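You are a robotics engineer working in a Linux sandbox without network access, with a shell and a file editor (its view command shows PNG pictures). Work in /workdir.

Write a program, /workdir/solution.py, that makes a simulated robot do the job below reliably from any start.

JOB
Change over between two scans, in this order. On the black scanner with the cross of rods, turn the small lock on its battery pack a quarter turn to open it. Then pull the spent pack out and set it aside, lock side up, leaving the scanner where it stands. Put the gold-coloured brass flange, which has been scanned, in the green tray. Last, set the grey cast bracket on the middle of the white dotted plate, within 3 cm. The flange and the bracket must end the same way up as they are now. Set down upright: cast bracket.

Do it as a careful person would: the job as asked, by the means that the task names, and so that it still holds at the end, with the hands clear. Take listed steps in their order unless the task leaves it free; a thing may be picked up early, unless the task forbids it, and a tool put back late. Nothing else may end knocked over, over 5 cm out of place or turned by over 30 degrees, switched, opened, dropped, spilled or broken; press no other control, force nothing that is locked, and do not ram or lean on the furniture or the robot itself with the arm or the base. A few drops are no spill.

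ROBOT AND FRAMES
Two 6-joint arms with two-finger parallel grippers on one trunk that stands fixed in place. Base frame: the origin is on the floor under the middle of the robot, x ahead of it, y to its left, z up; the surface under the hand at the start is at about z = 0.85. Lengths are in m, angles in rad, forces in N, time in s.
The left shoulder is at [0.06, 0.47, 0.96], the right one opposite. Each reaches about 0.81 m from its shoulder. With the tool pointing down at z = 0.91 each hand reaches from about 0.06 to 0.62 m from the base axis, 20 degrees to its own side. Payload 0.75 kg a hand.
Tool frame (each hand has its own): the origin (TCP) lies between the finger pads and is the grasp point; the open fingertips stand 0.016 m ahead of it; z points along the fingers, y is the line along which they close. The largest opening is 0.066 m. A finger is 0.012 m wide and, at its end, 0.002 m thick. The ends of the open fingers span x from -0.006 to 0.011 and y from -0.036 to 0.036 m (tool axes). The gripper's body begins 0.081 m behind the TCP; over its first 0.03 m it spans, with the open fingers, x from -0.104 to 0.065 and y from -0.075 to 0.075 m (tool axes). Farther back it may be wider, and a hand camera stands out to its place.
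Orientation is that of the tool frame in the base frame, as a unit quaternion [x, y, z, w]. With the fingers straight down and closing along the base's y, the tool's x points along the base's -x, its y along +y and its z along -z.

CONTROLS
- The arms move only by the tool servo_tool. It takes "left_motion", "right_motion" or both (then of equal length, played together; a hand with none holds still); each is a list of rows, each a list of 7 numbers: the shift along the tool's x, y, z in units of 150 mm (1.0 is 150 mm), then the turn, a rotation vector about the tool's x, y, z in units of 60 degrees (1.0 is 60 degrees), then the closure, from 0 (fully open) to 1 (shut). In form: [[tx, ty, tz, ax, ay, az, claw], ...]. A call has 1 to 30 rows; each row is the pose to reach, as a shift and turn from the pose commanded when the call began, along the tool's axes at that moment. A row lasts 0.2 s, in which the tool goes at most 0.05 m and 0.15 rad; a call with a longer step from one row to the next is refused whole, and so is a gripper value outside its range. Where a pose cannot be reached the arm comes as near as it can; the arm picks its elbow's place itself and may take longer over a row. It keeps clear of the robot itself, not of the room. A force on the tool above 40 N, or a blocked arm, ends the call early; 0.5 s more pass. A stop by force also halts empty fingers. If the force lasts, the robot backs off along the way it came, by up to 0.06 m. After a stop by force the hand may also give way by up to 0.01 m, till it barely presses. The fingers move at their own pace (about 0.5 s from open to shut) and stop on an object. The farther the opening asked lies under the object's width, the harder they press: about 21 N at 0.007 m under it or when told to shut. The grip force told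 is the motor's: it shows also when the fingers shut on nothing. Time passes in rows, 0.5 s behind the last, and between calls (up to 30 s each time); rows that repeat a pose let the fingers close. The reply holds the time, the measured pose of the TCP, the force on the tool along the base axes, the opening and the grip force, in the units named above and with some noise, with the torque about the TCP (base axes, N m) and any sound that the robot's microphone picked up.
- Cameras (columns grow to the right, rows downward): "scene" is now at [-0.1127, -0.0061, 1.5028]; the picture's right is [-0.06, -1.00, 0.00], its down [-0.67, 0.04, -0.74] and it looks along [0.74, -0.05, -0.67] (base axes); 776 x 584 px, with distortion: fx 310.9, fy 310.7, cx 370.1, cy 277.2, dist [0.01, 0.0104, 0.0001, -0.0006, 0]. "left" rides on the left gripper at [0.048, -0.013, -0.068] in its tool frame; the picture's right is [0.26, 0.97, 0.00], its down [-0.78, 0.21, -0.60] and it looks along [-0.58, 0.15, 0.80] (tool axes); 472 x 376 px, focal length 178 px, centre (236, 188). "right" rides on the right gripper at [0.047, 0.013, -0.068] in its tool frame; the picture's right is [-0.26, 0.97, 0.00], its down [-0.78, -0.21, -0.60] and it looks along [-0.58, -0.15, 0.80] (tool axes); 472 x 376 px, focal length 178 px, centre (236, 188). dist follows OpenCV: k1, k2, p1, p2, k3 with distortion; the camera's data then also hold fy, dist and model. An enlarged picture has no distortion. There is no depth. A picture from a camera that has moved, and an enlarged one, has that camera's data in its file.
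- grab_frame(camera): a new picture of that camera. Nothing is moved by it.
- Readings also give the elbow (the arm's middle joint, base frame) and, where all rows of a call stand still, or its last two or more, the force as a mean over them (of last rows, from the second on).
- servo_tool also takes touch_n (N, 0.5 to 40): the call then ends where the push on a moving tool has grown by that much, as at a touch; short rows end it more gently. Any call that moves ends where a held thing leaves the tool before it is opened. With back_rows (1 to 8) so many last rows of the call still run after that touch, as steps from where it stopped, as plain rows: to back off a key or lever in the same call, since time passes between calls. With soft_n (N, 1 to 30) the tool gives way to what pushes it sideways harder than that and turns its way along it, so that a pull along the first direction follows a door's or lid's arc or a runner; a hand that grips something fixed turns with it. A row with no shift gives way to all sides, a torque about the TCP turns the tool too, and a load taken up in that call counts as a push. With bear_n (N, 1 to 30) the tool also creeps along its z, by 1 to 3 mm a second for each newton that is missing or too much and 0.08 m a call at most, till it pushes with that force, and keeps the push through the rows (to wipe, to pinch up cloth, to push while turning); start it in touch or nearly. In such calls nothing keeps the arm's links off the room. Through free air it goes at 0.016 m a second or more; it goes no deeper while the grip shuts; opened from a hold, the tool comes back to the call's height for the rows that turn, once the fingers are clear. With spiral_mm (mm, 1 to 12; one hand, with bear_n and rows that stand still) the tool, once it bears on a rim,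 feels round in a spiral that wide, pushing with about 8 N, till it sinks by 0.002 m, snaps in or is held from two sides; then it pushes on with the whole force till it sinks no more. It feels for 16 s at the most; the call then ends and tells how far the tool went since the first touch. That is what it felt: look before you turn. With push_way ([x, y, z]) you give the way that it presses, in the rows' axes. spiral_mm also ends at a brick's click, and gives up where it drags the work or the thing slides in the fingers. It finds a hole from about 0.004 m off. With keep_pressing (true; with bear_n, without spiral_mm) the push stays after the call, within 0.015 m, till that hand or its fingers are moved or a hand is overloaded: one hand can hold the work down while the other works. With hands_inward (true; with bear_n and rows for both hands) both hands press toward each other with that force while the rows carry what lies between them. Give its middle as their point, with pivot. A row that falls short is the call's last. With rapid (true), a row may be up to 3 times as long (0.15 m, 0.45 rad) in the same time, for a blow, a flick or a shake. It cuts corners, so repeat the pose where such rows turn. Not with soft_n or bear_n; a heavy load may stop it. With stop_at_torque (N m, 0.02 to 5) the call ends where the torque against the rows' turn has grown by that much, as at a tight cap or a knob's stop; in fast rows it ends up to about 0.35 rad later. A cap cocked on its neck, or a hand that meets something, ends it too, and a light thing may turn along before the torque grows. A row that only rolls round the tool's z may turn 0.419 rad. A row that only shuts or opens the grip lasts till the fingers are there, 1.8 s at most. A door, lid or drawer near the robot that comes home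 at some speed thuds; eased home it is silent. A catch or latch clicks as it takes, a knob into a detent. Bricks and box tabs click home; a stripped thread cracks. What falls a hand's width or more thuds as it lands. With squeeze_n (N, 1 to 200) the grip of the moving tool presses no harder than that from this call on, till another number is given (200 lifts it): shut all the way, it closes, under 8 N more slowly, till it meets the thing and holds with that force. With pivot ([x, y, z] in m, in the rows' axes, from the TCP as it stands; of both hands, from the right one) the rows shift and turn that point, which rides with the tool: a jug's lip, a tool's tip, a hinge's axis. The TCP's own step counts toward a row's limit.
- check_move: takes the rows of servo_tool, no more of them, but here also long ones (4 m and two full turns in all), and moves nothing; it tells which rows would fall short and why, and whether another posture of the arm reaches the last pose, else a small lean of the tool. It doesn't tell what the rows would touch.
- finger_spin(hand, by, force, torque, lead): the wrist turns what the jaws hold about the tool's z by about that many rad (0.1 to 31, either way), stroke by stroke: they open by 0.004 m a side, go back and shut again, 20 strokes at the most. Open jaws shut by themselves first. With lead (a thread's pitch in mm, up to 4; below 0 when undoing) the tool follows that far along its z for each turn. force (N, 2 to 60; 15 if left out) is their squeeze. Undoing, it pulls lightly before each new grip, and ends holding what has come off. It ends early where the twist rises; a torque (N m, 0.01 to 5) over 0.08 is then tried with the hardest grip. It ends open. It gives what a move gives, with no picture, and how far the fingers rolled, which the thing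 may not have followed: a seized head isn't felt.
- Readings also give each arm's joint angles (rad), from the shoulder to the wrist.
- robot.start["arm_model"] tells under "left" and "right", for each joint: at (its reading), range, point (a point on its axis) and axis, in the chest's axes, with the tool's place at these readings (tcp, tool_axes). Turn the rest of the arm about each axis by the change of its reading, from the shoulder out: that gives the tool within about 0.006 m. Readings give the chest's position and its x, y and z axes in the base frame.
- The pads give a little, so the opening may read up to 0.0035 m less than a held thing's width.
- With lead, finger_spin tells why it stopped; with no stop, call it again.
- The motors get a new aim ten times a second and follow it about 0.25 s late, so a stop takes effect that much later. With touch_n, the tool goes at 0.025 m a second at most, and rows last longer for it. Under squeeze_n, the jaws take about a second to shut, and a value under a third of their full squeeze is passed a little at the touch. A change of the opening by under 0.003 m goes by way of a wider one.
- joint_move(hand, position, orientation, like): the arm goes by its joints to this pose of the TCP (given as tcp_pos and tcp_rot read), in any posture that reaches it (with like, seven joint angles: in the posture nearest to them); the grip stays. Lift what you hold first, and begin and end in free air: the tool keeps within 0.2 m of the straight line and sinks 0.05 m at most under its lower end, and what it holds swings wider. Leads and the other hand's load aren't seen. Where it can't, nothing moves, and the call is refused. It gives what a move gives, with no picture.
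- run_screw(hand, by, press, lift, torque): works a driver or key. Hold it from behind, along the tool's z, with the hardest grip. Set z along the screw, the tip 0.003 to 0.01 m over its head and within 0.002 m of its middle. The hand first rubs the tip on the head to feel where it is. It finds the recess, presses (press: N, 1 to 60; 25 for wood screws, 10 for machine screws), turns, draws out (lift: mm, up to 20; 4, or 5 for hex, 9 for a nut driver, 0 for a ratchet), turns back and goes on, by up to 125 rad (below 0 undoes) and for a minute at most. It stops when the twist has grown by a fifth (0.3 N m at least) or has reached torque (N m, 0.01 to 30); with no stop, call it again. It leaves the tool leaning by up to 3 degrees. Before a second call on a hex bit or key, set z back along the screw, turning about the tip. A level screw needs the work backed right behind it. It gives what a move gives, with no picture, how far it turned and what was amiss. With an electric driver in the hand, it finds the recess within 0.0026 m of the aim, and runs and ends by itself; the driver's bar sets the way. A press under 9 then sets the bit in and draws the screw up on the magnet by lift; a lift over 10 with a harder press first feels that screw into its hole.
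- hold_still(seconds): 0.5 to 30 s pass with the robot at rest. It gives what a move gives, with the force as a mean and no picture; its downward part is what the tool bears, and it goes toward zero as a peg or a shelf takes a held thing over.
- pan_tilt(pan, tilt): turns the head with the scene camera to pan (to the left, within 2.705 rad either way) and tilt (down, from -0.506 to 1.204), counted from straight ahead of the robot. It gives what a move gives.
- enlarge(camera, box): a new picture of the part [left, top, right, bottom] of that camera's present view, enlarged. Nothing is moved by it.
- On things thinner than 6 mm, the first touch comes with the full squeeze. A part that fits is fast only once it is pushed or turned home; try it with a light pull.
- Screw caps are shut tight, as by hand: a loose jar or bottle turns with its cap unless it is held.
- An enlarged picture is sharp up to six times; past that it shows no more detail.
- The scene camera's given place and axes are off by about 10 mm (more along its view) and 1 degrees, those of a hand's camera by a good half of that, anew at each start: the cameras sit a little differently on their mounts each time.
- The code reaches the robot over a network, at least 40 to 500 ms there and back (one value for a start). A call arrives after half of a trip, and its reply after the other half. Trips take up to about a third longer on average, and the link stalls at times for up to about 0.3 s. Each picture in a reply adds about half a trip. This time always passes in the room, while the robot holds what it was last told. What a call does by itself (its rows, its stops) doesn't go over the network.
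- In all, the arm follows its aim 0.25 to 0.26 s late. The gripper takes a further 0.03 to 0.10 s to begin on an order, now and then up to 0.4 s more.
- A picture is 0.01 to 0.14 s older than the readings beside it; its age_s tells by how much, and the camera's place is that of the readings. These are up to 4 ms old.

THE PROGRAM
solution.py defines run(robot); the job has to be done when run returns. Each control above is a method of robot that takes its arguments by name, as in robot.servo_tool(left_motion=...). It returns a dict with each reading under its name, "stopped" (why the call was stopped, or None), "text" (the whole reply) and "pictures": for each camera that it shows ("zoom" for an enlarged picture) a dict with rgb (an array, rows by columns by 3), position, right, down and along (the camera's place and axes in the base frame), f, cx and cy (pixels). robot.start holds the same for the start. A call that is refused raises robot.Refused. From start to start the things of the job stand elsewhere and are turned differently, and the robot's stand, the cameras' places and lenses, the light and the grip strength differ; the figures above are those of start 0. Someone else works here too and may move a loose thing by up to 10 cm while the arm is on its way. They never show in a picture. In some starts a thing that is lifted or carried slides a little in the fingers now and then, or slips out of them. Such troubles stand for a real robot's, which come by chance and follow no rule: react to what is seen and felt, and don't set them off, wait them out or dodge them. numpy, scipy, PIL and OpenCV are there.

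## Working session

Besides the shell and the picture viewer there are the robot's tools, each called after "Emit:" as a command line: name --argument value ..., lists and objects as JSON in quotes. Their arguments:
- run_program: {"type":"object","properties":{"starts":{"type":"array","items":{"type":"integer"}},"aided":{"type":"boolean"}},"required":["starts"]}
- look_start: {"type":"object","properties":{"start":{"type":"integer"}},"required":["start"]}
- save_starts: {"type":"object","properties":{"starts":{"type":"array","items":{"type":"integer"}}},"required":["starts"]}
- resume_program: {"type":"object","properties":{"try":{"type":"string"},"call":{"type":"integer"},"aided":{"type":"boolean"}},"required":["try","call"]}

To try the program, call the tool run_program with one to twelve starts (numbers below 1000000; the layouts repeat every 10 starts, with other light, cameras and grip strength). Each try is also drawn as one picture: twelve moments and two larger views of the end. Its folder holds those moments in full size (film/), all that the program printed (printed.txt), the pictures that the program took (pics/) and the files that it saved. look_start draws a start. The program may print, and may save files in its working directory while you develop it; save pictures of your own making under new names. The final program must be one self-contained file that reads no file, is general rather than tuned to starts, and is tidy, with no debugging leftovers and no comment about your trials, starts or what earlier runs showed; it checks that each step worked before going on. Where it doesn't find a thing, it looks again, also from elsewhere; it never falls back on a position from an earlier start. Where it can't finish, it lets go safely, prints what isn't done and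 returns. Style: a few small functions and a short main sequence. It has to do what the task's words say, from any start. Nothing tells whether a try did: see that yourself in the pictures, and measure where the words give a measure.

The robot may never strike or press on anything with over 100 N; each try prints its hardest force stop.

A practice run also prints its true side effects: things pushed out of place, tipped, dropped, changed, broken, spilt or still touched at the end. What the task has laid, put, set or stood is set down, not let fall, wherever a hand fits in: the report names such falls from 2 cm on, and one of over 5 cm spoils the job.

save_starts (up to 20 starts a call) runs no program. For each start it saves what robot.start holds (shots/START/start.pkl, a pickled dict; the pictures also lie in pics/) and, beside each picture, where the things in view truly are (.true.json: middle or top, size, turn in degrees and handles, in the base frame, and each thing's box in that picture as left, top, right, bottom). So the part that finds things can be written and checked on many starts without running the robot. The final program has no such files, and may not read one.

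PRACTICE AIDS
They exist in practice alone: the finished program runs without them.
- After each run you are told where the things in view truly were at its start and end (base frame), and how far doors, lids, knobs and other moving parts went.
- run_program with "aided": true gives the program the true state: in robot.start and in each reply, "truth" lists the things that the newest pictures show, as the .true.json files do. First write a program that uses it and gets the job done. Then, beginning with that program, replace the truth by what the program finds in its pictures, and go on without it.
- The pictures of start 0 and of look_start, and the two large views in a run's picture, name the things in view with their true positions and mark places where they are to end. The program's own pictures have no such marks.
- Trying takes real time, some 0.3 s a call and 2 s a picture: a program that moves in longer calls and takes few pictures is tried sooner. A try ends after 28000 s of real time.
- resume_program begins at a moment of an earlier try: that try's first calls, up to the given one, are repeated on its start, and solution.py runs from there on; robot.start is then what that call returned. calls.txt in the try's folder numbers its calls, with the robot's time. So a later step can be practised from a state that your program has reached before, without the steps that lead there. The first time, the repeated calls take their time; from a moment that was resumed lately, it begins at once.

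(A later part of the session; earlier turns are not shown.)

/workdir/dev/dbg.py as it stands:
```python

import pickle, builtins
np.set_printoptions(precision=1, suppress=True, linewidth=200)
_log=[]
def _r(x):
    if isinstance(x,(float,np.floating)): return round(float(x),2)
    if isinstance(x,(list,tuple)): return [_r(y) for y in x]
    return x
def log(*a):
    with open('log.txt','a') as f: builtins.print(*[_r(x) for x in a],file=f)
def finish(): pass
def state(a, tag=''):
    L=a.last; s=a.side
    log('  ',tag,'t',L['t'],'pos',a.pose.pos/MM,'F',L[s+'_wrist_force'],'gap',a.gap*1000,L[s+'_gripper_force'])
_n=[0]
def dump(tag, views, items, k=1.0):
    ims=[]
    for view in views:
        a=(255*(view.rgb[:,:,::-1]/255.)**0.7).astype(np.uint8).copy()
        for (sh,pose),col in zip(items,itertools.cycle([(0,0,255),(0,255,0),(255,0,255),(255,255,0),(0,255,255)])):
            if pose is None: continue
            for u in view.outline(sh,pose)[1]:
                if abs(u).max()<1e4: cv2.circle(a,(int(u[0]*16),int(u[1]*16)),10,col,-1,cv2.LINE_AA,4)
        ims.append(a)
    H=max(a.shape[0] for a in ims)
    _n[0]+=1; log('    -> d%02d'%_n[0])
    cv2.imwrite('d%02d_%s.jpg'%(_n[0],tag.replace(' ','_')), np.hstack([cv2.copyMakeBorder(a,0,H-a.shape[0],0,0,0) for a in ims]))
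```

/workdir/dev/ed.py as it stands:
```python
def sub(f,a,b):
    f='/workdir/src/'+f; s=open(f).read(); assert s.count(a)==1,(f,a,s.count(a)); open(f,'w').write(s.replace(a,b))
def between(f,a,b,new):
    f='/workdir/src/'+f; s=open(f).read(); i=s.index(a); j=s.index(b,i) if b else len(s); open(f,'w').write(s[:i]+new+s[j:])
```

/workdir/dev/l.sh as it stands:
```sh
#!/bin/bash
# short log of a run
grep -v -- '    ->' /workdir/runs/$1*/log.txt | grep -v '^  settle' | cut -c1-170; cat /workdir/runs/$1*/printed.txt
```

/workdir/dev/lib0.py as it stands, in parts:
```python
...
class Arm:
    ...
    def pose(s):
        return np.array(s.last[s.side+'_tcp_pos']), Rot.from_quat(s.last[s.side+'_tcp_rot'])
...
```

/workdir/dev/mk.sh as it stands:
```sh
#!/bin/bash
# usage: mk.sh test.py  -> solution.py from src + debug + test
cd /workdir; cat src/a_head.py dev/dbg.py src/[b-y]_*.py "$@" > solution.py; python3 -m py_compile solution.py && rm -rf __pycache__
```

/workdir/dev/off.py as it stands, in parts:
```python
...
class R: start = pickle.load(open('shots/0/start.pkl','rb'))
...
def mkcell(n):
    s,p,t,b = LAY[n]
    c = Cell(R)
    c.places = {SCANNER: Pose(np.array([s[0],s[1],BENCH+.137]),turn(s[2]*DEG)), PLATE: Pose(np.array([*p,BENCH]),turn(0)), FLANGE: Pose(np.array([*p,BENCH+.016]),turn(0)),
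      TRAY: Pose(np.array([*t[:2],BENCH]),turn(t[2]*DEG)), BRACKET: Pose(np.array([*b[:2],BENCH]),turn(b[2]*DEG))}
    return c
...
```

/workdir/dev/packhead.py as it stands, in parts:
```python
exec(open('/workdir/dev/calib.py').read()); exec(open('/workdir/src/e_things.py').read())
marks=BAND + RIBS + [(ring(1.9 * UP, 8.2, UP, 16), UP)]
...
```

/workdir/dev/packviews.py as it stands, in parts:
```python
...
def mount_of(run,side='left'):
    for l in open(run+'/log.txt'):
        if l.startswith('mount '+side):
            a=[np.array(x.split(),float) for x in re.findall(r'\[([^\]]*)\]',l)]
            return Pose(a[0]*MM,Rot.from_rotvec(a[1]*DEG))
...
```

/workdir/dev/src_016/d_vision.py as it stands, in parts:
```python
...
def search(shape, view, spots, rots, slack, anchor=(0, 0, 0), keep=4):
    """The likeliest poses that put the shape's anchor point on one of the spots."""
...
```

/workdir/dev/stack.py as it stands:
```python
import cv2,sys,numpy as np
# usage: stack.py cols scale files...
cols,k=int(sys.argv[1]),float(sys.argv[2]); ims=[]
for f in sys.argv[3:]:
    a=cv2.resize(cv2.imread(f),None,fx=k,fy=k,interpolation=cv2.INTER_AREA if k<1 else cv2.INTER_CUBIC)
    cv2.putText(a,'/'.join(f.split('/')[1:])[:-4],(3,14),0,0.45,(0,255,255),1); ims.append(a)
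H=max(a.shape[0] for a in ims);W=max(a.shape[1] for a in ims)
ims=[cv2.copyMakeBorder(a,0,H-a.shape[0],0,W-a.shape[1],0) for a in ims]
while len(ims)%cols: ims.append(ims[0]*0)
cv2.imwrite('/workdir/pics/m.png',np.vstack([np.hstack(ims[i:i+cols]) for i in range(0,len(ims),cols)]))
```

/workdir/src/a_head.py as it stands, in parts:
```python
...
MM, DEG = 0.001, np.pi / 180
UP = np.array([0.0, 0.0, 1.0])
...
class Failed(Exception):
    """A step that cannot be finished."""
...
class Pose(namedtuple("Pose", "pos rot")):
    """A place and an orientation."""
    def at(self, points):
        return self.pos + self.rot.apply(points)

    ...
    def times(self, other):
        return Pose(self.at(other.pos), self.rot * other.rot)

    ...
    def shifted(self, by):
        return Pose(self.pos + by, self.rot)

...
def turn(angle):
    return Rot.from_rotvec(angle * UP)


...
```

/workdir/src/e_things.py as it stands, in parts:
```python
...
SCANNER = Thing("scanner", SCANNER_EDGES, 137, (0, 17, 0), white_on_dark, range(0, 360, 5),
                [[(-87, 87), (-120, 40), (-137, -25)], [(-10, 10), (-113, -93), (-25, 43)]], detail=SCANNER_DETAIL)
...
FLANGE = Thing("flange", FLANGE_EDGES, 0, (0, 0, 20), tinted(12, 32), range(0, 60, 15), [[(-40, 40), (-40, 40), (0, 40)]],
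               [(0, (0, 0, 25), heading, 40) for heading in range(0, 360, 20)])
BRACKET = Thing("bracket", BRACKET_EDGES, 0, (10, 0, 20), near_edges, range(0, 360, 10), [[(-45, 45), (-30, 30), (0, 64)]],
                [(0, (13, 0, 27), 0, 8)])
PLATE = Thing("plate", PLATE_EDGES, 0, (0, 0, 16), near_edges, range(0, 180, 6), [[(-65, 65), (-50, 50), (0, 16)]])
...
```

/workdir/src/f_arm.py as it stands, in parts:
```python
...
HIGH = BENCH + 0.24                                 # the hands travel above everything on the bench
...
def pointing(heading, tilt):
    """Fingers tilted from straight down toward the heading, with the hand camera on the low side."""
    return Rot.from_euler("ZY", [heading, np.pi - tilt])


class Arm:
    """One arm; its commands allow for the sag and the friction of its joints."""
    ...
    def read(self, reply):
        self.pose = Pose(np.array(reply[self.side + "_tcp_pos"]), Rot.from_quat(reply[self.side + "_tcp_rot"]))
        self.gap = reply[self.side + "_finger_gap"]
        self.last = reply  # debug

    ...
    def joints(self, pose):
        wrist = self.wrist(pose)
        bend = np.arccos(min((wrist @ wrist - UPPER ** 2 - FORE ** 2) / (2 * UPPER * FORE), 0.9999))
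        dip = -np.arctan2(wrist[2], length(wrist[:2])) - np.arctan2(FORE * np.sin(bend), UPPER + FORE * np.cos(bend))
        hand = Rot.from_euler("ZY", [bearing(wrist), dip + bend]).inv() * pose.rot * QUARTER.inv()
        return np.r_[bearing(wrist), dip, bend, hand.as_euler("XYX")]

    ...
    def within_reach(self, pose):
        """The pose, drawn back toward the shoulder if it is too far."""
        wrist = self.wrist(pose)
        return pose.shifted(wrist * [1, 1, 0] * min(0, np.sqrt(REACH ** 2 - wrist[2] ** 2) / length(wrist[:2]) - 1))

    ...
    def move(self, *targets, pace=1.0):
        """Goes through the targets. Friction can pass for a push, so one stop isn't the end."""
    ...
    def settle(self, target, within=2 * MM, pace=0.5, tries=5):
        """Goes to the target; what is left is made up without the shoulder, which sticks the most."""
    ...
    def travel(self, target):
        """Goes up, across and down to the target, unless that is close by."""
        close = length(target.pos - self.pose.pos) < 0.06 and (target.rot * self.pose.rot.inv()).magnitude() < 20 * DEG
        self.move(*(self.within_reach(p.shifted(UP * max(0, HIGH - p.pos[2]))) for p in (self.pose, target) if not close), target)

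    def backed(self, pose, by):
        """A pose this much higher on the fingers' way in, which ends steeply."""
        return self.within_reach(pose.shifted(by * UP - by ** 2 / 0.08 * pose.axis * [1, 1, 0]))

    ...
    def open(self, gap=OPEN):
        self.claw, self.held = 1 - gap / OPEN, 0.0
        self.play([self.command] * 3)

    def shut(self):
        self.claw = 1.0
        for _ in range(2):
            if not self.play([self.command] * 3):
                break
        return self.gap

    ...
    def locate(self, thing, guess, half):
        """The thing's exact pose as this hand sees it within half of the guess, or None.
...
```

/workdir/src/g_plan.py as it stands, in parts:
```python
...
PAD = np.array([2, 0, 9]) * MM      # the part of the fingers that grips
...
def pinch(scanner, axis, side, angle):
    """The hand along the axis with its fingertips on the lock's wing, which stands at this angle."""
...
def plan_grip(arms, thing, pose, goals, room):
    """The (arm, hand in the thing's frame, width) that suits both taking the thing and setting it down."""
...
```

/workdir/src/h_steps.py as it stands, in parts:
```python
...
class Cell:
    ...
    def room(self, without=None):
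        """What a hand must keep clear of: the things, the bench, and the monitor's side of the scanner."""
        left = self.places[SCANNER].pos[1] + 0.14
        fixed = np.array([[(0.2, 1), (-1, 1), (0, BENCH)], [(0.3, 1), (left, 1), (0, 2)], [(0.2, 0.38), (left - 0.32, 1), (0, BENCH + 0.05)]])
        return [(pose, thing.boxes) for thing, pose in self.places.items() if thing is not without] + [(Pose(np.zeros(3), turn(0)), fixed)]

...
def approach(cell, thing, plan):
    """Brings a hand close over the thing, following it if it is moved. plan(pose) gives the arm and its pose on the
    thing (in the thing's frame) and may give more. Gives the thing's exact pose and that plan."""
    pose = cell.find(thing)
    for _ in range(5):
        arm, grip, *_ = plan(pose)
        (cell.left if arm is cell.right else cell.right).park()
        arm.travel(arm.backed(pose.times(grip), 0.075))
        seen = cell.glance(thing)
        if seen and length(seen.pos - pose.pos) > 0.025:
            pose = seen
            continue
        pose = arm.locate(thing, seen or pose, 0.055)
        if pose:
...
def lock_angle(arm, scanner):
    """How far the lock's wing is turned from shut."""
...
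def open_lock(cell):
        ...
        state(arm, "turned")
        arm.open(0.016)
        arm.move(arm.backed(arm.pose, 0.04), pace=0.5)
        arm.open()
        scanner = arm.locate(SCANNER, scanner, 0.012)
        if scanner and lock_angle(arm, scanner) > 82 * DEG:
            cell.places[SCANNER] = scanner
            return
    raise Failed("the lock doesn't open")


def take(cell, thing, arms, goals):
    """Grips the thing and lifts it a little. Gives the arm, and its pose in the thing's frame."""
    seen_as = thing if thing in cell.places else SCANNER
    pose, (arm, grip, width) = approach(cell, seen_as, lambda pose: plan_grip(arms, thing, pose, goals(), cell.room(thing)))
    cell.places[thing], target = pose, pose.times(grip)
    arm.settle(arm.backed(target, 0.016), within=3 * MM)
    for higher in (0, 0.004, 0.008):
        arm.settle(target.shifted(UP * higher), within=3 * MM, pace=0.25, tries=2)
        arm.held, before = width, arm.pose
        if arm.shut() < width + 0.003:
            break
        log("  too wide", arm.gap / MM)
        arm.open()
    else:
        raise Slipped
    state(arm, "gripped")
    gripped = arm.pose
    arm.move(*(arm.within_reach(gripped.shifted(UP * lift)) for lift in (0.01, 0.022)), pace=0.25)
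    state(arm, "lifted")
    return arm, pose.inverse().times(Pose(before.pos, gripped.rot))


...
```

```bash
cd /workdir; python3 - <<'E'
exec(open('dev/ed.py').read())
sub('e_things.py','[(0, (0, 0, 25), heading, 40)','[(0, (0, 0, 29), heading, 40)')
between('h_steps.py','    for _ in range(5):\n        scanner, (_, _, option)','    raise Failed("the lock','''    for enough in np.array([87, 87, 84, 80, 80]) * DEG:
        scanner, (_, _, option) = approach(cell, SCANNER, plan)
        angle = lock_angle(arm, scanner)
        if angle > enough:
            return
        poses = [pinch(scanner, *option, a) for a in np.linspace(angle, 94 * DEG, 7)]
        arm.move(arm.backed(poses[0], 0.028))
        arm.open(0.014 + 0.007 * abs(poses[0].rot.apply([0, 1, 0])[2]))
        arm.settle(poses[0].shifted(-0.013 * poses[0].axis), within=1.5 * MM)
        arm.settle(poses[0], within=3 * MM, pace=0.2, tries=1)
        state(arm, "down")
        if 0.001 < arm.shut() < 0.011:
            state(arm, "shut")
            arm.move(*(pose.shifted(-0.005 * UP) for pose in poses[1:]), pace=0.5)  # a light push keeps the scanner from turning along
        state(arm, "turned")
        arm.open(0.016)
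        arm.move(arm.backed(arm.pose, 0.04), pace=0.5)
        arm.open()
        scanner = arm.locate(SCANNER, scanner, 0.012)
        if scanner and lock_angle(arm, scanner) > enough:
            cell.places[SCANNER] = scanner
            return
''')
E
python3 dev/t1.py 2>&1 | grep -E 'flange' | cut -c1-150; dev/mk.sh
cat > dev/s.py <<'E'
# compact summary of runs: python3 dev/s.py 024
import sys,glob,re
for d in sorted(glob.glob('runs/%s_*'%sys.argv[1])):
    try: L=open(d+'/log.txt').read().split('\n')
    except Exception: continue
    print('##',d[5:],open(d+'/printed.txt').read().strip()[:100])
    print('   wing',[ (l.split()[1],l.split()[2]) for l in L if l.startswith('  wing')], 'hand min',min([float(re.search(r' (0\.\d+) \[',l).group(1)) for l in L if l.startswith('  hand') and re.search(r' (0\.\d+) \[',l)] or [0]), 'takes',[l.split(' [')[0][6:10] for l in L if l.startswith('carry')])
    for l in L:
        if l.startswith(('STOP','SLIP','  too wide','MOVED')): print('   ',re.sub(r'stopped in row|the commanded.*?\[','[',l)[:170])
E
```

```text
plan grip flange 10.9 ['right', 51.0, 40.0, 40.0, 36.1, 456.2]
carry flange 7.6 [420.6  91.7 854. ] rise 60.0 clear 11.6
plan grip flange 9.0 ['right', 39.0, 40.0, 40.0, 41.5, 492.3]
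carry flange 7.5 [355.9 107.5 854. ] rise 60.0 clear 13.5
plan grip flange 4.3 ['right', 36.0, 40.0, 40.0, 42.3, 449.2]
carry flange 3.0 [388.1  53.4 854. ] rise 60.0 clear 18.4
plan grip flange 13.3 ['right', 48.0, 40.0, 40.0, 31.6, 464.6]
carry flange 10.5 [458.9  78.7 854. ] rise 60.0 clear 7.4
plan grip flange 0.8 ['right', 21.0, 40.0, 40.0, 48.4, 501.3]
carry flange 0.9 [366. -58. 854.] rise 60.0 clear 28.9
plan grip flange 1.6 ['right', 24.0, 40.0, 40.0, 47.4, 490.6]
carry flange 1.5 [366.2 -23.7 854. ] rise 60.0 clear 31.0
plan grip flange 15.0 ['right', 39.0, 40.0, 40.0, 34.0, 505.7]
carry flange 12.3 [440. -10. 850.] rise 34.0 clear 41.5
plan grip flange 5.3 ['left', 42.0, -49.6, 40.0, 35.1, 480.0]
carry flange 3.9 [586.1 102.1 854. ] rise 60.0 clear 19.3
plan grip flange 4.1 ['right', 36.0, 20.0, 40.0, 42.8, 405.3]
carry flange 2.9 [516.1 -58.3 854. ] rise 60.0 clear 20.1
plan grip flange 8.3 ['right', 42.0, 40.0, 40.0, 40.2, 429.9]
carry flange 6.2 [544.3 -23.4 854. ] rise 60.0 clear 15.1
plan grip flange 14.5 ['right', 45.0, 20.0, 40.0, 18.9, 482.9]
carry flange 11.6 [390.5 102.4 854. ] rise 70.0 clear 7.1
```

Emit:
run_program --starts '[70,71,72,73,74,76,77,78,79]'

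```text
start 70: the program ran to its end; ended at 384 s after 216 calls; force stops 0; side effects: none; picture: runs/024_start70/film.png
truly, at the start (base frame, m): scanner battery lock middle [0.692, 0.276, 0.992], turned to 0.0 degrees (shut 0.0, open 90.0); laser scanner middle [0.652, 0.279, 0.939], turned -94.0 degrees; brass flange middle [0.54, -0.09, 0.886], turned 0.0 degrees; pass tray top [0.395, 0.114, 0.854], turned 167.0 degrees; cast bracket middle [0.376, -0.219, 0.882], turned 174.0 degrees; calibration plate middle [0.54, -0.09, 0.858], turned 0.0 degrees; upright monitor middle [0.54, 0.661, 1.185], turned 0.0 degrees; parts tray middle [0.395, 0.114, 0.872], turned 167.0 degrees
truly, at the end (base frame, m): scanner battery lock middle [0.52, 0.294, 0.885], turned to 90.0 degrees (shut 0.0, open 90.0); laser scanner middle [0.653, 0.28, 0.939], turned -95.0 degrees; brass flange middle [0.434, 0.102, 0.874], turned 29.0 degrees; pass tray top [0.395, 0.114, 0.854], turned 167.0 degrees; cast bracket middle [0.376, -0.219, 0.882], turned 174.0 degrees; calibration plate middle [0.54, -0.09, 0.858], turned 0.0 degrees; parts tray middle [0.395, 0.114, 0.872], turned 167.0 degrees
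truly, parts that move: scanner battery lock turns from 0 (shut) to 90 (open) degrees: 0 at the start, 0 to 90 on the way, 90 at the end; scan button slides from 0 (shut) to 3 (open) mm: -0 at the start, -0 to -0 on the way, -0 at the end; clear button slides from 0 (shut) to 3 (open) mm: -0 at the start, -0 to -0 on the way, -0 at the end; print button slides from 0 (shut) to 3 (open) mm: -0 at the start, -0 to -0 on the way, -0 at the end; mode dial turns from -55 (shut) to 55 (open) degrees: -55 at the start, -55 to -55 on the way, -55 at the end; light button slides from 0 (shut) to 3 (open) mm: -0 at the start, -0 to -0 on the way, -0 at the end
Stopped, as row 10 steps farther than a row can; nothing moved. Not done: setting the bracket on the plate.

start 71: the program ran to its end; ended at 314 s after 169 calls; force stops 0; side effects: none; picture: runs/024_start71/film.png
truly, at the start (base frame, m): scanner battery lock middle [0.604, 0.372, 0.992], turned to 0.0 degrees (shut 0.0, open 90.0); laser scanner middle [0.6, 0.332, 0.939], turned -6.0 degrees; brass flange middle [0.54, -0.09, 0.886], turned 0.0 degrees; pass tray top [0.383, 0.128, 0.854], turned 9.0 degrees; cast bracket middle [0.33, -0.141, 0.882], turned -63.0 degrees; calibration plate middle [0.54, -0.09, 0.858], turned 0.0 degrees; upright monitor middle [0.54, 0.661, 1.185], turned 0.0 degrees; parts tray middle [0.383, 0.128, 0.872], turned 9.0 degrees
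truly, at the end (base frame, m): scanner battery lock middle [0.465, 0.371, 0.885], turned to 90.0 degrees (shut 0.0, open 90.0); laser scanner middle [0.601, 0.332, 0.939], turned -4.0 degrees; brass flange middle [0.341, 0.109, 0.874], turned 20.0 degrees; pass tray top [0.383, 0.128, 0.854], turned 9.0 degrees; cast bracket middle [0.528, -0.082, 0.898], turned 40.0 degrees; calibration plate middle [0.54, -0.09, 0.858], turned 0.0 degrees; parts tray middle [0.383, 0.128, 0.872], turned 9.0 degrees; battery pack middle [0.468, 0.381, 0.865], turned -17.0 degrees
truly, parts that move: scanner battery lock turns from 0 (shut) to 90 (open) degrees: 0 at the start, 0 to 90 on the way, 90 at the end; mode dial turns from -55 (shut) to 55 (open) degrees: -55 at the start, -55 to -55 on the way, -55 at the end; light button slides from 0 (shut) to 3 (open) mm: -0 at the start, -0 to -0 on the way, -0 at the end; scan button slides from 0 (shut) to 3 (open) mm: -0 at the start, -0 to -0 on the way, -0 at the end; clear button slides from 0 (shut) to 3 (open) mm: -0 at the start, -0 to -0 on the way, -0 at the end; print button slides from 0 (shut) to 3 (open) mm: -0 at the start, -0 to -0 on the way, -0 at the end; cell top drawer slides from 0 (shut) to 400 (open) mm: 0 at the start, 0 to 0 on the way, 0 at the end
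The change-over is done.

start 72: the program ran to its end; ended at 344 s after 166 calls; force stops 0; side effects: none; picture: runs/024_start72/film.png
truly, at the start (base frame, m): scanner battery lock middle [0.614, 0.343, 0.992], turned to 0.0 degrees (shut 0.0, open 90.0); laser scanner middle [0.653, 0.334, 0.939], turned 78.0 degrees; brass flange middle [0.54, -0.19, 0.886], turned 0.0 degrees; pass tray top [0.418, 0.056, 0.854], turned 5.0 degrees; cast bracket middle [0.365, -0.224, 0.882], turned 61.0 degrees; calibration plate middle [0.54, -0.19, 0.858], turned 0.0 degrees; upright monitor middle [0.54, 0.561, 1.185], turned 0.0 degrees; parts tray middle [0.418, 0.056, 0.872], turned 5.0 degrees
truly, at the end (base frame, m): scanner battery lock middle [0.504, 0.308, 0.885], turned to 90.0 degrees (shut 0.0, open 90.0); laser scanner middle [0.654, 0.337, 0.939], turned 82.0 degrees; brass flange middle [0.377, 0.059, 0.874], turned 16.0 degrees; pass tray top [0.418, 0.056, 0.854], turned 5.0 degrees; cast bracket middle [0.538, -0.187, 0.898], turned 32.0 degrees; calibration plate middle [0.54, -0.19, 0.858], turned 0.0 degrees; upright monitor middle [0.54, 0.561, 1.185], turned 0.0 degrees; battery pack middle [0.494, 0.312, 0.865], turned 69.0 degrees
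truly, parts that move: scanner battery lock turns from 0 (shut) to 90 (open) degrees: 0 at the start, 0 to 90 on the way, 90 at the end; scan button slides from 0 (shut) to 3 (open) mm: -0 at the start, -0 to -0 on the way, -0 at the end; clear button slides from 0 (shut) to 3 (open) mm: -0 at the start, -0 to -0 on the way, -0 at the end; cell top drawer slides from 0 (shut) to 400 (open) mm: 0 at the start, 0 to 0 on the way, 0 at the end
The change-over is done.

start 73: the program ran to its end; ended at 339 s after 171 calls; force stops 0; side effects: none; picture: runs/024_start73/film.png
truly, at the start (base frame, m): scanner battery lock middle [0.586, 0.345, 0.992], turned to 0.0 degrees (shut 0.0, open 90.0); laser scanner middle [0.616, 0.32, 0.939], turned 49.0 degrees; brass flange middle [0.54, -0.09, 0.886], turned 0.0 degrees; pass tray top [0.503, 0.097, 0.854], turned -177.0 degrees; cast bracket middle [0.374, -0.142, 0.882], turned -66.0 degrees; calibration plate middle [0.54, -0.09, 0.858], turned 0.0 degrees; upright monitor middle [0.54, 0.662, 1.185], turned -1.0 degrees; scan button middle [0.622, -0.6, 0.904], slid to -0.0 (shut 0.0, open 0.003); clear button middle [0.622, -0.645, 0.904], slid to -0.0 (shut 0.0, open 0.003)
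truly, at the end (base frame, m): scanner battery lock middle [0.463, 0.352, 0.885], turned to 87.9 degrees (shut 0.0, open 90.0); laser scanner middle [0.615, 0.326, 0.939], turned 56.0 degrees; brass flange middle [0.458, 0.078, 0.874], turned 10.0 degrees; cast bracket middle [0.527, -0.088, 0.898], turned 38.0 degrees; calibration plate middle [0.54, -0.09, 0.858], turned 0.0 degrees; battery pack middle [0.452, 0.351, 0.865], turned 93.0 degrees
truly, parts that move: scanner battery lock turns from 0 (shut) to 90 (open) degrees: 0 at the start, 0 to 87.9 on the way, 87.9 at the end; scan button slides from 0 (shut) to 3 (open) mm: -0 at the start, -0 to -0 on the way, -0 at the end; clear button slides from 0 (shut) to 3 (open) mm: -0 at the start, -0 to -0 on the way, -0 at the end; mode dial turns from -55 (shut) to 55 (open) degrees: -55 at the start, -55 to -55 on the way, -55 at the end; print button slides from 0 (shut) to 3 (open) mm: -0 at the start, -0 to -0 on the way, -0 at the end; light button slides from 0 (shut) to 3 (open) mm: -0 at the start, -0 to -0 on the way, -0 at the end; cell top drawer slides from 0 (shut) to 400 (open) mm: 0 at the start, 0 to 0 on the way, 0 at the end
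The change-over is done.

start 74: the program ran to its end; ended at 298 s after 167 calls; force stops 0; side effects: none; picture: runs/024_start74/film.png
truly, at the start (base frame, m): scanner battery lock middle [0.589, 0.229, 0.992], turned to 0.0 degrees (shut 0.0, open 90.0); laser scanner middle [0.611, 0.196, 0.939], turned 33.0 degrees; brass flange middle [0.54, -0.19, 0.886], turned 0.0 degrees; pass tray top [0.366, -0.058, 0.854], turned -97.0 degrees; cast bracket middle [0.356, -0.239, 0.882], turned -91.0 degrees; calibration plate middle [0.54, -0.19, 0.858], turned 0.0 degrees; parts tray middle [0.366, -0.058, 0.872], turned -97.0 degrees; upright monitor middle [0.54, 0.561, 1.185], turned 0.0 degrees
truly, at the end (base frame, m): scanner battery lock middle [0.468, 0.253, 0.885], turned to 87.4 degrees (shut 0.0, open 90.0); laser scanner middle [0.615, 0.2, 0.939], turned 39.0 degrees; brass flange middle [0.359, -0.049, 0.874], turned 36.0 degrees; pass tray top [0.366, -0.058, 0.854], turned -97.0 degrees; cast bracket middle [0.536, -0.184, 0.898], turned 28.0 degrees; calibration plate middle [0.54, -0.19, 0.858], turned 0.0 degrees; battery pack middle [0.457, 0.255, 0.865], turned 83.0 degrees; upright monitor middle [0.54, 0.561, 1.185], turned 0.0 degrees
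truly, parts that move: scanner battery lock turns from 0 (shut) to 90 (open) degrees: 0 at the start, 0 to 87.5 on the way, 87.4 at the end; scan button slides from 0 (shut) to 3 (open) mm: -0 at the start, -0 to -0 on the way, -0 at the end; clear button slides from 0 (shut) to 3 (open) mm: -0 at the start, -0 to -0 on the way, -0 at the end; cell top drawer slides from 0 (shut) to 400 (open) mm: 0 at the start, 0 to 0 on the way, 0 at the end
The change-over is done.

start 76: the program ran to its end; ended at 367 s after 208 calls; force stops 11, the hardest at 64 N; side effects: none; picture: runs/024_start76/film.png
truly, at the start (base frame, m): scanner battery lock middle [0.669, 0.354, 0.992], turned to 0.0 degrees (shut 0.0, open 90.0); laser scanner middle [0.709, 0.354, 0.939], turned 90.0 degrees; brass flange middle [0.59, -0.14, 0.886], turned 0.0 degrees; pass tray top [0.622, 0.075, 0.854], turned 143.0 degrees; cast bracket middle [0.448, -0.246, 0.882], turned 148.0 degrees; calibration plate middle [0.59, -0.14, 0.858], turned 0.0 degrees; upright monitor middle [0.59, 0.611, 1.185], turned 0.0 degrees
truly, at the end (base frame, m): scanner battery lock middle [0.565, 0.303, 0.885], turned to 90.0 degrees (shut 0.0, open 90.0); laser scanner middle [0.709, 0.354, 0.939], turned 88.0 degrees; brass flange middle [0.603, 0.103, 0.874], turned 27.0 degrees; pass tray top [0.622, 0.075, 0.854], turned 143.0 degrees; cast bracket middle [0.448, -0.246, 0.882], turned 148.0 degrees; calibration plate middle [0.59, -0.14, 0.858], turned 0.0 degrees; cell top drawer middle [0.522, -0.531, 0.672], slid to 0.0 (shut 0.0, open 0.4)
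truly, parts that move: scanner battery lock turns from 0 (shut) to 90 (open) degrees: 0 at the start, 0 to 90 on the way, 90 at the end; scan button slides from 0 (shut) to 3 (open) mm: -0 at the start, -0 to -0 on the way, -0 at the end; clear button slides from 0 (shut) to 3 (open) mm: -0 at the start, -0 to -0 on the way, -0 at the end; cell top drawer slides from 0 (shut) to 400 (open) mm: 0 at the start, 0 to 0 on the way, 0 at the end
Stopped, as the right arm is held up. Not done: setting the bracket on the plate.

start 77: the simulator could not run this start; take another

start 78: the simulator could not run this start; take another

start 79: the program ran to its end; ended at 237 s after 148 calls; force stops 0; side effects: none; picture: runs/024_start79/film.png
truly, at the start (base frame, m): scanner battery lock middle [0.622, 0.292, 0.992], turned to 0.0 degrees (shut 0.0, open 90.0); laser scanner middle [0.661, 0.284, 0.939], turned 79.0 degrees; brass flange middle [0.54, -0.09, 0.886], turned 0.0 degrees; pass tray top [0.414, 0.144, 0.854], turned 41.0 degrees; cast bracket middle [0.425, -0.195, 0.882], turned -2.0 degrees; calibration plate middle [0.54, -0.09, 0.858], turned 0.0 degrees; upright monitor middle [0.54, 0.661, 1.185], turned 0.0 degrees; parts tray middle [0.414, 0.144, 0.872], turned 41.0 degrees
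truly, at the end (base frame, m): scanner battery lock middle [0.502, 0.322, 0.885], turned to 90.0 degrees (shut 0.0, open 90.0); laser scanner middle [0.662, 0.285, 0.939], turned 79.0 degrees; brass flange middle [0.461, -0.027, 0.881], turned 6.0 degrees; pass tray top [0.414, 0.144, 0.854], turned 41.0 degrees; cast bracket middle [0.425, -0.195, 0.882], turned -2.0 degrees; calibration plate middle [0.54, -0.09, 0.858], turned 0.0 degrees; parts tray middle [0.414, 0.144, 0.872], turned 41.0 degrees; battery pack middle [0.492, 0.318, 0.865], turned 111.0 degrees
truly, parts that move: scanner battery lock turns from 0 (shut) to 90 (open) degrees: 0 at the start, 0 to 90 on the way, 90 at the end; mode dial turns from -55 (shut) to 55 (open) degrees: -55 at the start, -55 to -55 on the way, -55 at the end; scan button slides from 0 (shut) to 3 (open) mm: -0 at the start, -0 to -0 on the way, -0 at the end; clear button slides from 0 (shut) to 3 (open) mm: -0 at the start, -0 to -0 on the way, -0 at the end; print button slides from 0 (shut) to 3 (open) mm: -0 at the start, -0 to -0 on the way, -0 at the end; light button slides from 0 (shut) to 3 (open) mm: -0 at the start, -0 to -0 on the way, -0 at the end
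Stopped, as the flange is not to be seen standing on the bench. Not done: putting the flange in the tray, setting the bracket on the plate.
```

```bash
cd /workdir; python3 dev/s.py 024
```

```text
## 024_start70 Stopped, as row 10 steps farther than a row can; nothing moved. Not done: setting the bracket on the
   wing [('0.54', '0.66'), ('0.62', '90.0')] hand min 0.58 takes ['batt', 'flan']
## 024_start71 The change-over is done.
   wing [('0.58', '-0.15'), ('0.72', '89.73')] hand min 0.63 takes ['batt', 'flan', 'brac']
## 024_start72 The change-over is done.
   wing [('0.53', '0.59'), ('0.65', '90.46')] hand min 0.67 takes ['batt', 'flan', 'brac', 'brac']
## 024_start73 The change-over is done.
   wing [('0.54', '0.27'), ('0.62', '88.18')] hand min 0.61 takes ['batt', 'flan', 'brac']
## 024_start74 The change-over is done.
   wing [('0.6', '0.15'), ('0.6', '87.95')] hand min 0.64 takes ['batt', 'flan', 'flan', 'brac', 'brac']
## 024_start76 Stopped, as the right arm is held up. Not done: setting the bracket on the plate.
   wing [('0.56', '0.1'), ('0.63', '90.41')] hand min 0.37 takes ['batt', 'flan', 'flan', 'flan', 'flan']
    STOP [ 3 (right hand): the held thing left the tool; [-3.2, -1.6, -1.4] 0.0 [ 589.1 -142.1  947.4] 1.11
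    SLIPPED flange
    STOP [ 10 (right hand): the force on the tool passed its limit at 40 N (the readin [3.1, -0.1, 2.7] 66.1 [ 369.8 -304.5  868.9] 1.65
    STOP [ 3 (right hand): the force on the tool passed its limit at 48 N (the reading [-0.1, -0.6, 3.9] 66.1 [ 369.8 -304.5  868.8] 1.65
    STOP [ 3 (right hand): the force on the tool passed its limit at 63 N (the reading [-0.3, -0.9, 3.0] 66.1 [ 370.3 -304.7  868.8] 1.65
    STOP [ 3 (right hand): the force on the tool passed its limit at 50 N (the reading [-0.5, -0.2, 1.8] 66.1 [ 370.7 -305.   868.8] 1.66
    STOP [ 3 (right hand): the force on the tool passed its limit at 60 N (the reading [-2.6, -2.1, 2.6] 66.1 [ 371.3 -305.2  868.8] 1.66
    STOP [ 3 (right hand): the force on the tool passed its limit at 48 N (the reading [-0.8, 0.0, 3.1] 65.7 [ 371.7 -305.1  868.9] 1.65
    STOP [ 3 (right hand): the force on the tool passed its limit at 53 N (the reading [-1.6, 0.0, 1.8] 66.1 [ 372.2 -305.4  868.5] 1.66
    STOP [ 3 (right hand): the force on the tool passed its limit at 64 N (the reading [-2.1, -2.3, 4.0] 66.1 [ 372.4 -305.4  868.5] 1.66
    STOP [ 3 (right hand): the force on the tool passed its limit at 48 N (the reading [-0.8, -0.5, 2.1] 66.1 [ 373.  -305.3  868.8] 1.66
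    STOP [ 3 (right hand): the force on the tool passed its limit at 64 N (the reading [-3.0, -1.6, 2.9] 66.1 [ 373.2 -305.3  868.8] 1.66
    STOP [ 3 (right hand): the force on the tool passed its limit at 49 N (the reading [-1.1, 0.4, 1.6] 65.7 [ 373.6 -305.3  868.9] 1.66
## 024_start79 Stopped, as the flange is not to be seen standing on the bench. Not done: putting the flange in the 
   wing [('0.53', '0.27'), ('0.61', '90.25')] hand min 0.36 takes ['batt', 'flan']
```

```bash
cd /workdir; echo '#70'; dev/l.sh 024_start70 | tail -8; echo '#76'; dev/l.sh 024_start76 | sed -n '/bracket on the plate/,$p' | grep -v STOP; echo '#79';  dev/l.sh 024_start79 | sed -n '/flange in the tray/,$p'
```

```text
#70
  head bracket 0.7 [ 386.3 -224.2  836.8] 173.42
  head bracket 0.7 [ 386.4 -224.3  836.6] 173.42
plan grip bracket 1.7 ['right', 27.0, 173.42, 8.0, 30.9, 478.59]
  head bracket 0.71 [ 386.3 -224.2  836.7] 173.43
  hand bracket 0.69 [ 390.2 -201.8  844.5] 173.57 lean [-1.3 -1.1  0. ] off [18.4 23.9 11.9]
  head mount [ 0.2 -0.8 -0. ]
plan grip bracket 1.69 ['right', 27.0, 173.56, 8.0, 38.85, 496.37]
Stopped, as row 10 steps farther than a row can; nothing moved. Not done: setting the bracket on the plate.
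#76
===== setting the bracket on the plate 326.6 273.9
  head plate 0.81 [ 596.9 -130.6  850.6] 0.58
  head bracket 0.63 [ 463.4 -241.6  844. ] 149.76
plan grip bracket 2.29 ['right', 33.0, 149.76, 8.0, 35.98, 527.92]
  head bracket 0.62 [ 460.9 -240.1  847.2] 149.18
  hand bracket 0.68 [ 443.1 -254.2  848. ] 144.0 lean [ 1.1 -1.6  0. ] off [ -3.8 -23.4  -0. ]
  head mount [-0.7 -0.6 -0. ]
plan grip bracket 2.29 ['right', 33.0, 144.01, 8.0, 40.57, 506.25]
  hand bracket 0.37 [ 453.5 -252.3  847.1] 136.43 lean [ 3.  -0.7  0. ] off [ 3.8 -2.7  1.8]
Stopped, as the right arm is held up. Not done: setting the bracket on the plate.
#79
===== putting the flange in the tray 180.5 31.1
  head tray 0.64 [426.5 153.7 838. ] 40.44
  head flange 0.77 [546.3 -81.2 853. ] 59.82
plan grip flange 15.23 ['right', 36.0, 39.82, 40.0, 20.11, 509.83]
  head flange 0.56 [548.3 -81.5 851.1] 59.72
  hand flange 0.71 [538.8 -87.7 867.4] 58.54 lean [-0.9 -0.4  0. ] off [-9.5 -6.1 16.3]
  head mount [ 0.5 -1.2 -0.2]
plan grip flange 14.55 ['right', 36.0, 38.55, 40.0, 33.52, 502.46]
  hand flange 0.71 [538.9 -87.1 867.7] 58.54 lean [-1.  -0.4  0. ] off [-0.1  1.   0.1]
   gripped t 199.0 pos [537.  -91.5 905.3] F [0.2, 0.3, 6.2] gap 39.2 24.0
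   lifted t 200.8 pos [532.9 -93.4 907.3] F [-1.8, -1.8, -13.1] gap 39.2 23.8
carry flange 12.66 [460. -30. 850.] rise 20.0 clear 42.63
  carried [ 0.9 -1.4 -1.2]
  head tray 0.41 [424.2 151.9 841.7] 39.87
  head tray 0.65 [431.7 144.7 840.2] 40.05
  lowered [ 1.3  2.1 -1.5] [2.4, 2.2, 13.4]
   opened t 214.2 pos [459.4 -31.5 901. ] F [6.1, 7.2, 1.6] gap 65.5 0.1
  hand flange 0.36 [466.3 -24.3 855.6] 63.39 lean [ 6.4  5.2 -0. ] off [7.  3.8 5.3]
  head flange 0.22 [457.2 -29.2 855.9] 68.11
  head flange 0.36 [469.  -27.7 856.5] 11.68
  head flange 0.21 [548.7 -79.8 853.1] -4.14
  head flange 0.21 [535.1 -79.6 853.7] -3.81
  head flange 0.35 [468.9 -27.6 856.6] 11.81
  head flange 0.29 [469.1 -27.7 856.4] 46.38
  head flange 0.27 [463.7 -24.1 858.2] 31.26
  head flange 0.36 [471.1 -31.2 856.8] 12.25
  head flange 0.22 [530.8 -84.3 854.9] 24.04
  head flange 0.25 [516.  -95.5 868.3] 45.09
  head flange 0.36 [468.5 -25.  854.3] 11.33
  head flange 0.29 [470.4 -24.3 849.5] 9.76
  head flange 0.29 [465.7 -24.  853.6] 52.13
Stopped, as the flange is not to be seen standing on the bench. Not done: putting the flange in the tray, setting the bracket on the plate.
```

```bash
cd /workdir; ls runs/024_start79/*.jpg | tail -16 | head -3;  ls runs/024_start76/*.jpg | tail -3; python3 dev/stack.py 1 1 $(ls runs/024_start79/*hand_flange.jpg | tail -1) $(ls runs/024_start76/*hand_bracket.jpg | tail -2)
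```

```text
runs/024_start79/d24_head_tray.jpg
runs/024_start79/d25_head_tray.jpg
runs/024_start79/d26_hand_flange.jpg
runs/024_start76/d45_head_bracket.jpg
runs/024_start76/d46_hand_bracket.jpg
runs/024_start76/d47_hand_bracket.jpg
```

View /workdir/pics/m.png

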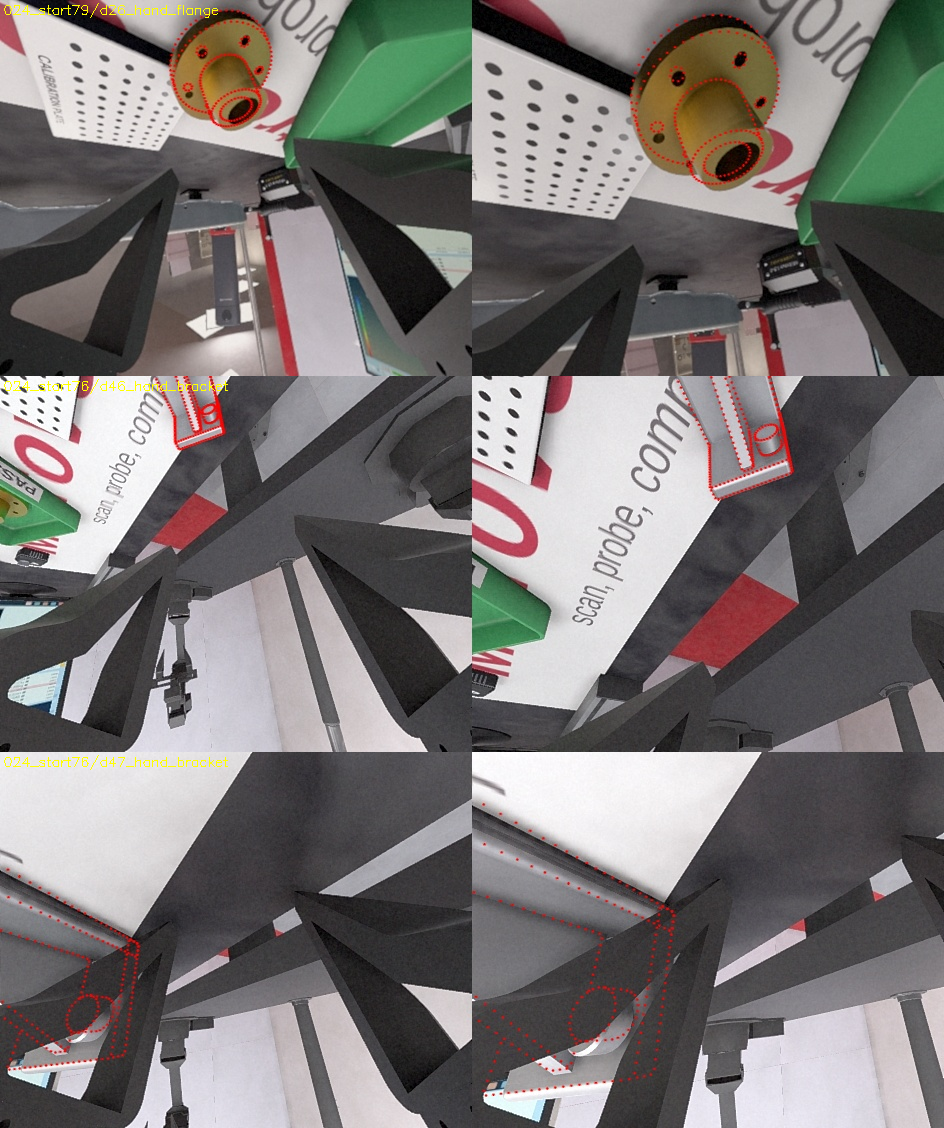

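```bash
cd /workdir; sed -n '/bracket on the plate/,$p' runs/024_start76/log.txt | grep -v -- '->' | head -12 | cut -c1-160; tail -25 runs/024_start76/calls.txt | tr '\n' ';'; echo; tail -8 runs/024_start70/calls.txt | tr '\n' ';'; python3 - <<'E'
exec(open('dev/off.py').read())
print(R.start['arm_model']['right'])
for n,pose in ((6,Pose(np.array([.4431,-.2542,.848]),turn(144*DEG))),(0,Pose(np.array([.3902,-.2018,.8445]),turn(173.57*DEG)))):
    c=mkcell(n); del c.places[FLANGE]
    arm,grip,w=plan_grip([c.right],BRACKET,pose,[(0, c.places[PLATE].at(PLATE.anchor), 0.025)],c.room(BRACKET))
    for by in (0,0.016,0.032,0.065,0.075): p=arm.backed(pose.times(grip),by); print(by,p.pos/MM,arm.joints(p).round(2).tolist())
    print(arm.joints(arm.within_reach(p.shifted(UP*(HIGH-p.pos[2])))).round(2).tolist())
E
```

```text
===== setting the bracket on the plate 326.6 273.9
  head plate 0.81 [ 596.9 -130.6  850.6] 0.58
  head bracket 0.63 [ 463.4 -241.6  844. ] 149.76
plan grip bracket 2.29 ['right', 33.0, 149.76, 8.0, 35.98, 527.92]
  head bracket 0.62 [ 460.9 -240.1  847.2] 149.18
  hand bracket 0.68 [ 443.1 -254.2  848. ] 144.0 lean [ 1.1 -1.6  0. ] off [ -3.8 -23.4  -0. ]
  head mount [-0.7 -0.6 -0. ]
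plan grip bracket 2.29 ['right', 33.0, 144.01, 8.0, 40.57, 506.25]
STOP stopped in row 10 (right hand): the force on the tool passed its limit at 40 N (the readin [3.1, -0.1, 2.7] 66.1 [ 369.8 -304.5  868.9] 1.65
STOP stopped in row 3 (right hand): the force on the tool passed its limit at 48 N (the reading [-0.1, -0.6, 3.9] 66.1 [ 369.8 -304.5  868.8] 1.65
STOP stopped in row 3 (right hand): the force on the tool passed its limit at 63 N (the reading [-0.3, -0.9, 3.0] 66.1 [ 370.3 -304.7  868.8] 1.65
STOP stopped in row 3 (right hand): the force on the tool passed its limit at 50 N (the reading [-0.5, -0.2, 1.8] 66.1 [ 370.7 -305.   868.8] 1.66
184 326.9 s enlarge;185 327.1 s enlarge;186 334.5 s servo_tool;187 340.1 s servo_tool;188 343.8 s servo_tool;189 343.9 s enlarge;190 344.4 s grab_frame;191 344.6 s enlarge;192 347.0 s servo_tool;193 350.1 s servo_tool;194 352.6 s servo_tool;195 353.7 s servo_tool;196 354.8 s servo_tool;197 355.9 s servo_tool;198 356.9 s servo_tool;199 357.0 s grab_frame;200 357.2 s enlarge;201 358.8 s servo_tool;202 359.9 s servo_tool;203 361.0 s servo_tool;204 362.2 s servo_tool;205 363.4 s servo_tool;206 364.5 s servo_tool;207 365.6 s servo_tool;208 366.7 s servo_tool;
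207 375.9 s grab_frame;208 376.1 s enlarge;209 378.6 s servo_tool;210 379.4 s servo_tool;211 380.6 s servo_tool;212 381.4 s servo_tool;213 382.7 s servo_tool;214 383.9 s servo_tool;{'at': [-0.00052, -0.3358, 0.0, 1.58266, 0.00052, 1.90136, -0.00052], 'range': [[-3.05433, 3.05433], [-1.81514, 1.22173], [0.0, 0.0], [0.03491, 3.10669], [-3.05433, 3.05433], [-1.8326, 2.19911], [-3.05433, 3.05433]], 'point': [[0.06, -0.47, -0.048], [0.06, -0.47, 0.0], [0.06, -0.47, 0.0], [0.0174, -0.47, 0.3029], [0.207, -0.4701, 0.3665], [0.3018, -0.4701, 0.3983], [0.3011, -0.4701, 0.2936]], 'axis': [[0.0, 0.0, 1.0], [0.0006, 1.0, 0.0], [0.0, 0.0, 0.0], [0.0006, 1.0, 0.0], [0.948, -0.0005, 0.3183], [0.0004, 1.0, 0.0006], [-0.0067, 0.0006, -1.0]], 'slides': [False, False, False, False, False, False, False], 'tcp': [0.3005, -0.47, 0.1986], 'tool_axes': [[-1.0, 0.0006, 0.0059], [0.0006, 1.0, 0.0006], [-0.0059, 0.0006, -1.0]]}
plan grip bracket 2.0 ['right', 30.0, 144.0, 8.0, 41.2, 493.6]
0 [ 434.8 -248.2  883.8] [0.34, -0.81, 1.24, 0.43, 1.47, -2.29]
0.016 [ 436.1 -249.1  899.8] [0.34, -0.83, 1.21, 0.43, 1.51, -2.27]
0.032 [ 440.  -251.9  915.8] [0.33, -0.84, 1.17, 0.42, 1.56, -2.26]
0.065 [ 456.2 -263.7  948.8] [0.3, -0.83, 1.05, 0.41, 1.68, -2.24]
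0.075 [ 463.3 -268.9  958.8] [0.29, -0.82, 0.99, 0.41, 1.72, -2.23]
[0.29, -0.78, 0.48, 0.49, 2.15, -2.01]
plan grip bracket 1.7 ['right', 27.0, 173.6, 8.0, 38.8, 494.8]
0 [ 379.6 -200.6  880.4] [0.56, -0.81, 1.23, 0.29, 1.53, -2.53]
0.016 [ 381.  -200.8  896.4] [0.56, -0.83, 1.2, 0.29, 1.57, -2.52]
0.032 [ 385.3 -201.3  912.4] [0.56, -0.84, 1.16, 0.29, 1.62, -2.51]
0.065 [ 403.4 -203.3  945.4] [0.53, -0.82, 1.01, 0.28, 1.75, -2.5]
0.075 [ 411.3 -204.2  955.4] [0.52, -0.8, 0.95, 0.28, 1.8, -2.49]
[0.52, -0.76, 0.43, 0.36, 2.26, -2.33]
```

```bash
cd /workdir; cat > dev/test_f.py <<'E'

def run(robot):
    a=Arm(robot,'right')
    pose=Pose(np.array([.4634,-.2416,.844]),turn(149.76*DEG))
    rot=pointing(0,33*DEG); grip=Pose(np.array([13,0,27])*MM-rot.apply(PAD),rot)
    old=robot.servo_tool
    class W:
        def servo_tool(self,**k):
            r=robot.servo_tool(**k); log('rows',len(k['right_motion']),'stopped',r['stopped'],'|',' '.join(l for l in r['text'].split('\n') if not l.startswith(('left_','right_','chest','head','t:')))[:500], r['right_joint angles']); return r
    a.robot=W()
    T=a.backed(pose.times(grip),0.075)
    a.travel(T); log(a.pose.pos/MM,T.pos/MM,a.command.pos/MM,a.lead.round(2).tolist())
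    r=a.robot.servo_tool(right_motion=[[0,0,0,0,0,0,0]]*3); a.read(r); log(a.pose.pos/MM)
E
dev/mk.sh dev/test_f.py
```

```text
(no output)
```

Emit:
resume_program --try "024_start76" --call 1

```text
start 76: the program ran to its end; ended at 14 s after 3 calls; force stops 0; side effects: none; picture: runs/025_start76/film.png
truly, at the start (base frame, m): scanner battery lock middle [0.669, 0.354, 0.992], turned to 0.0 degrees (shut 0.0, open 90.0); laser scanner middle [0.709, 0.354, 0.939], turned 90.0 degrees; brass flange middle [0.59, -0.14, 0.886], turned 0.0 degrees; pass tray top [0.622, 0.075, 0.854], turned 143.0 degrees; cast bracket middle [0.448, -0.246, 0.882], turned 148.0 degrees; calibration plate middle [0.59, -0.14, 0.858], turned 0.0 degrees; upright monitor middle [0.59, 0.611, 1.185], turned 0.0 degrees
truly, at the end (base frame, m): scanner battery lock middle [0.669, 0.354, 0.992], turned to 0.0 degrees (shut 0.0, open 90.0); laser scanner middle [0.709, 0.354, 0.939], turned 90.0 degrees; brass flange middle [0.59, -0.14, 0.886], turned 0.0 degrees; pass tray top [0.622, 0.075, 0.854], turned 143.0 degrees; cast bracket middle [0.448, -0.246, 0.882], turned 148.0 degrees; calibration plate middle [0.59, -0.14, 0.858], turned 0.0 degrees; parts tray middle [0.622, 0.075, 0.872], turned 143.0 degrees
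truly, parts that move: scanner battery lock turns from 0 (shut) to 90 (open) degrees: 0 at the start, 0 to 0 on the way, 0 at the end
```

```bash
cd /workdir; cat runs/025_start76/log.txt | cut -c1-700
```

```text
rows 30 stopped None | right joints allow a turn about the tool's z of: [4.538, -1.396] [0.42, 0.6, 0.0, 0.64, 0.45, 2.19, -1.55]
rows 12 stopped None | right hand out of reach, approached as far as the arm can: row 3 (row 3: joint 5 at its end (1 is at the shoulder); short by 0.007 m and 0.052 rad) right joints allow a turn about the tool's z of: [4.712, -1.222] [0.37, 0.61, 0.0, 0.67, 0.48, 2.19, -1.75]
[ 441.2 -242.8 1089.3] [ 488.  -256.   954.6] [ 488.1 -256.8  947.3] [-0.07, 0.15, 0.23, -0.05, -0.3, -0.51]
rows 3 stopped None | right joints allow a turn about the tool's z of: [4.712, -1.222] [0.37, 0.6, 0.0, 0.67, 0.48, 2.19, -1.75]
[ 441.1 -242.9 1089.3]
```

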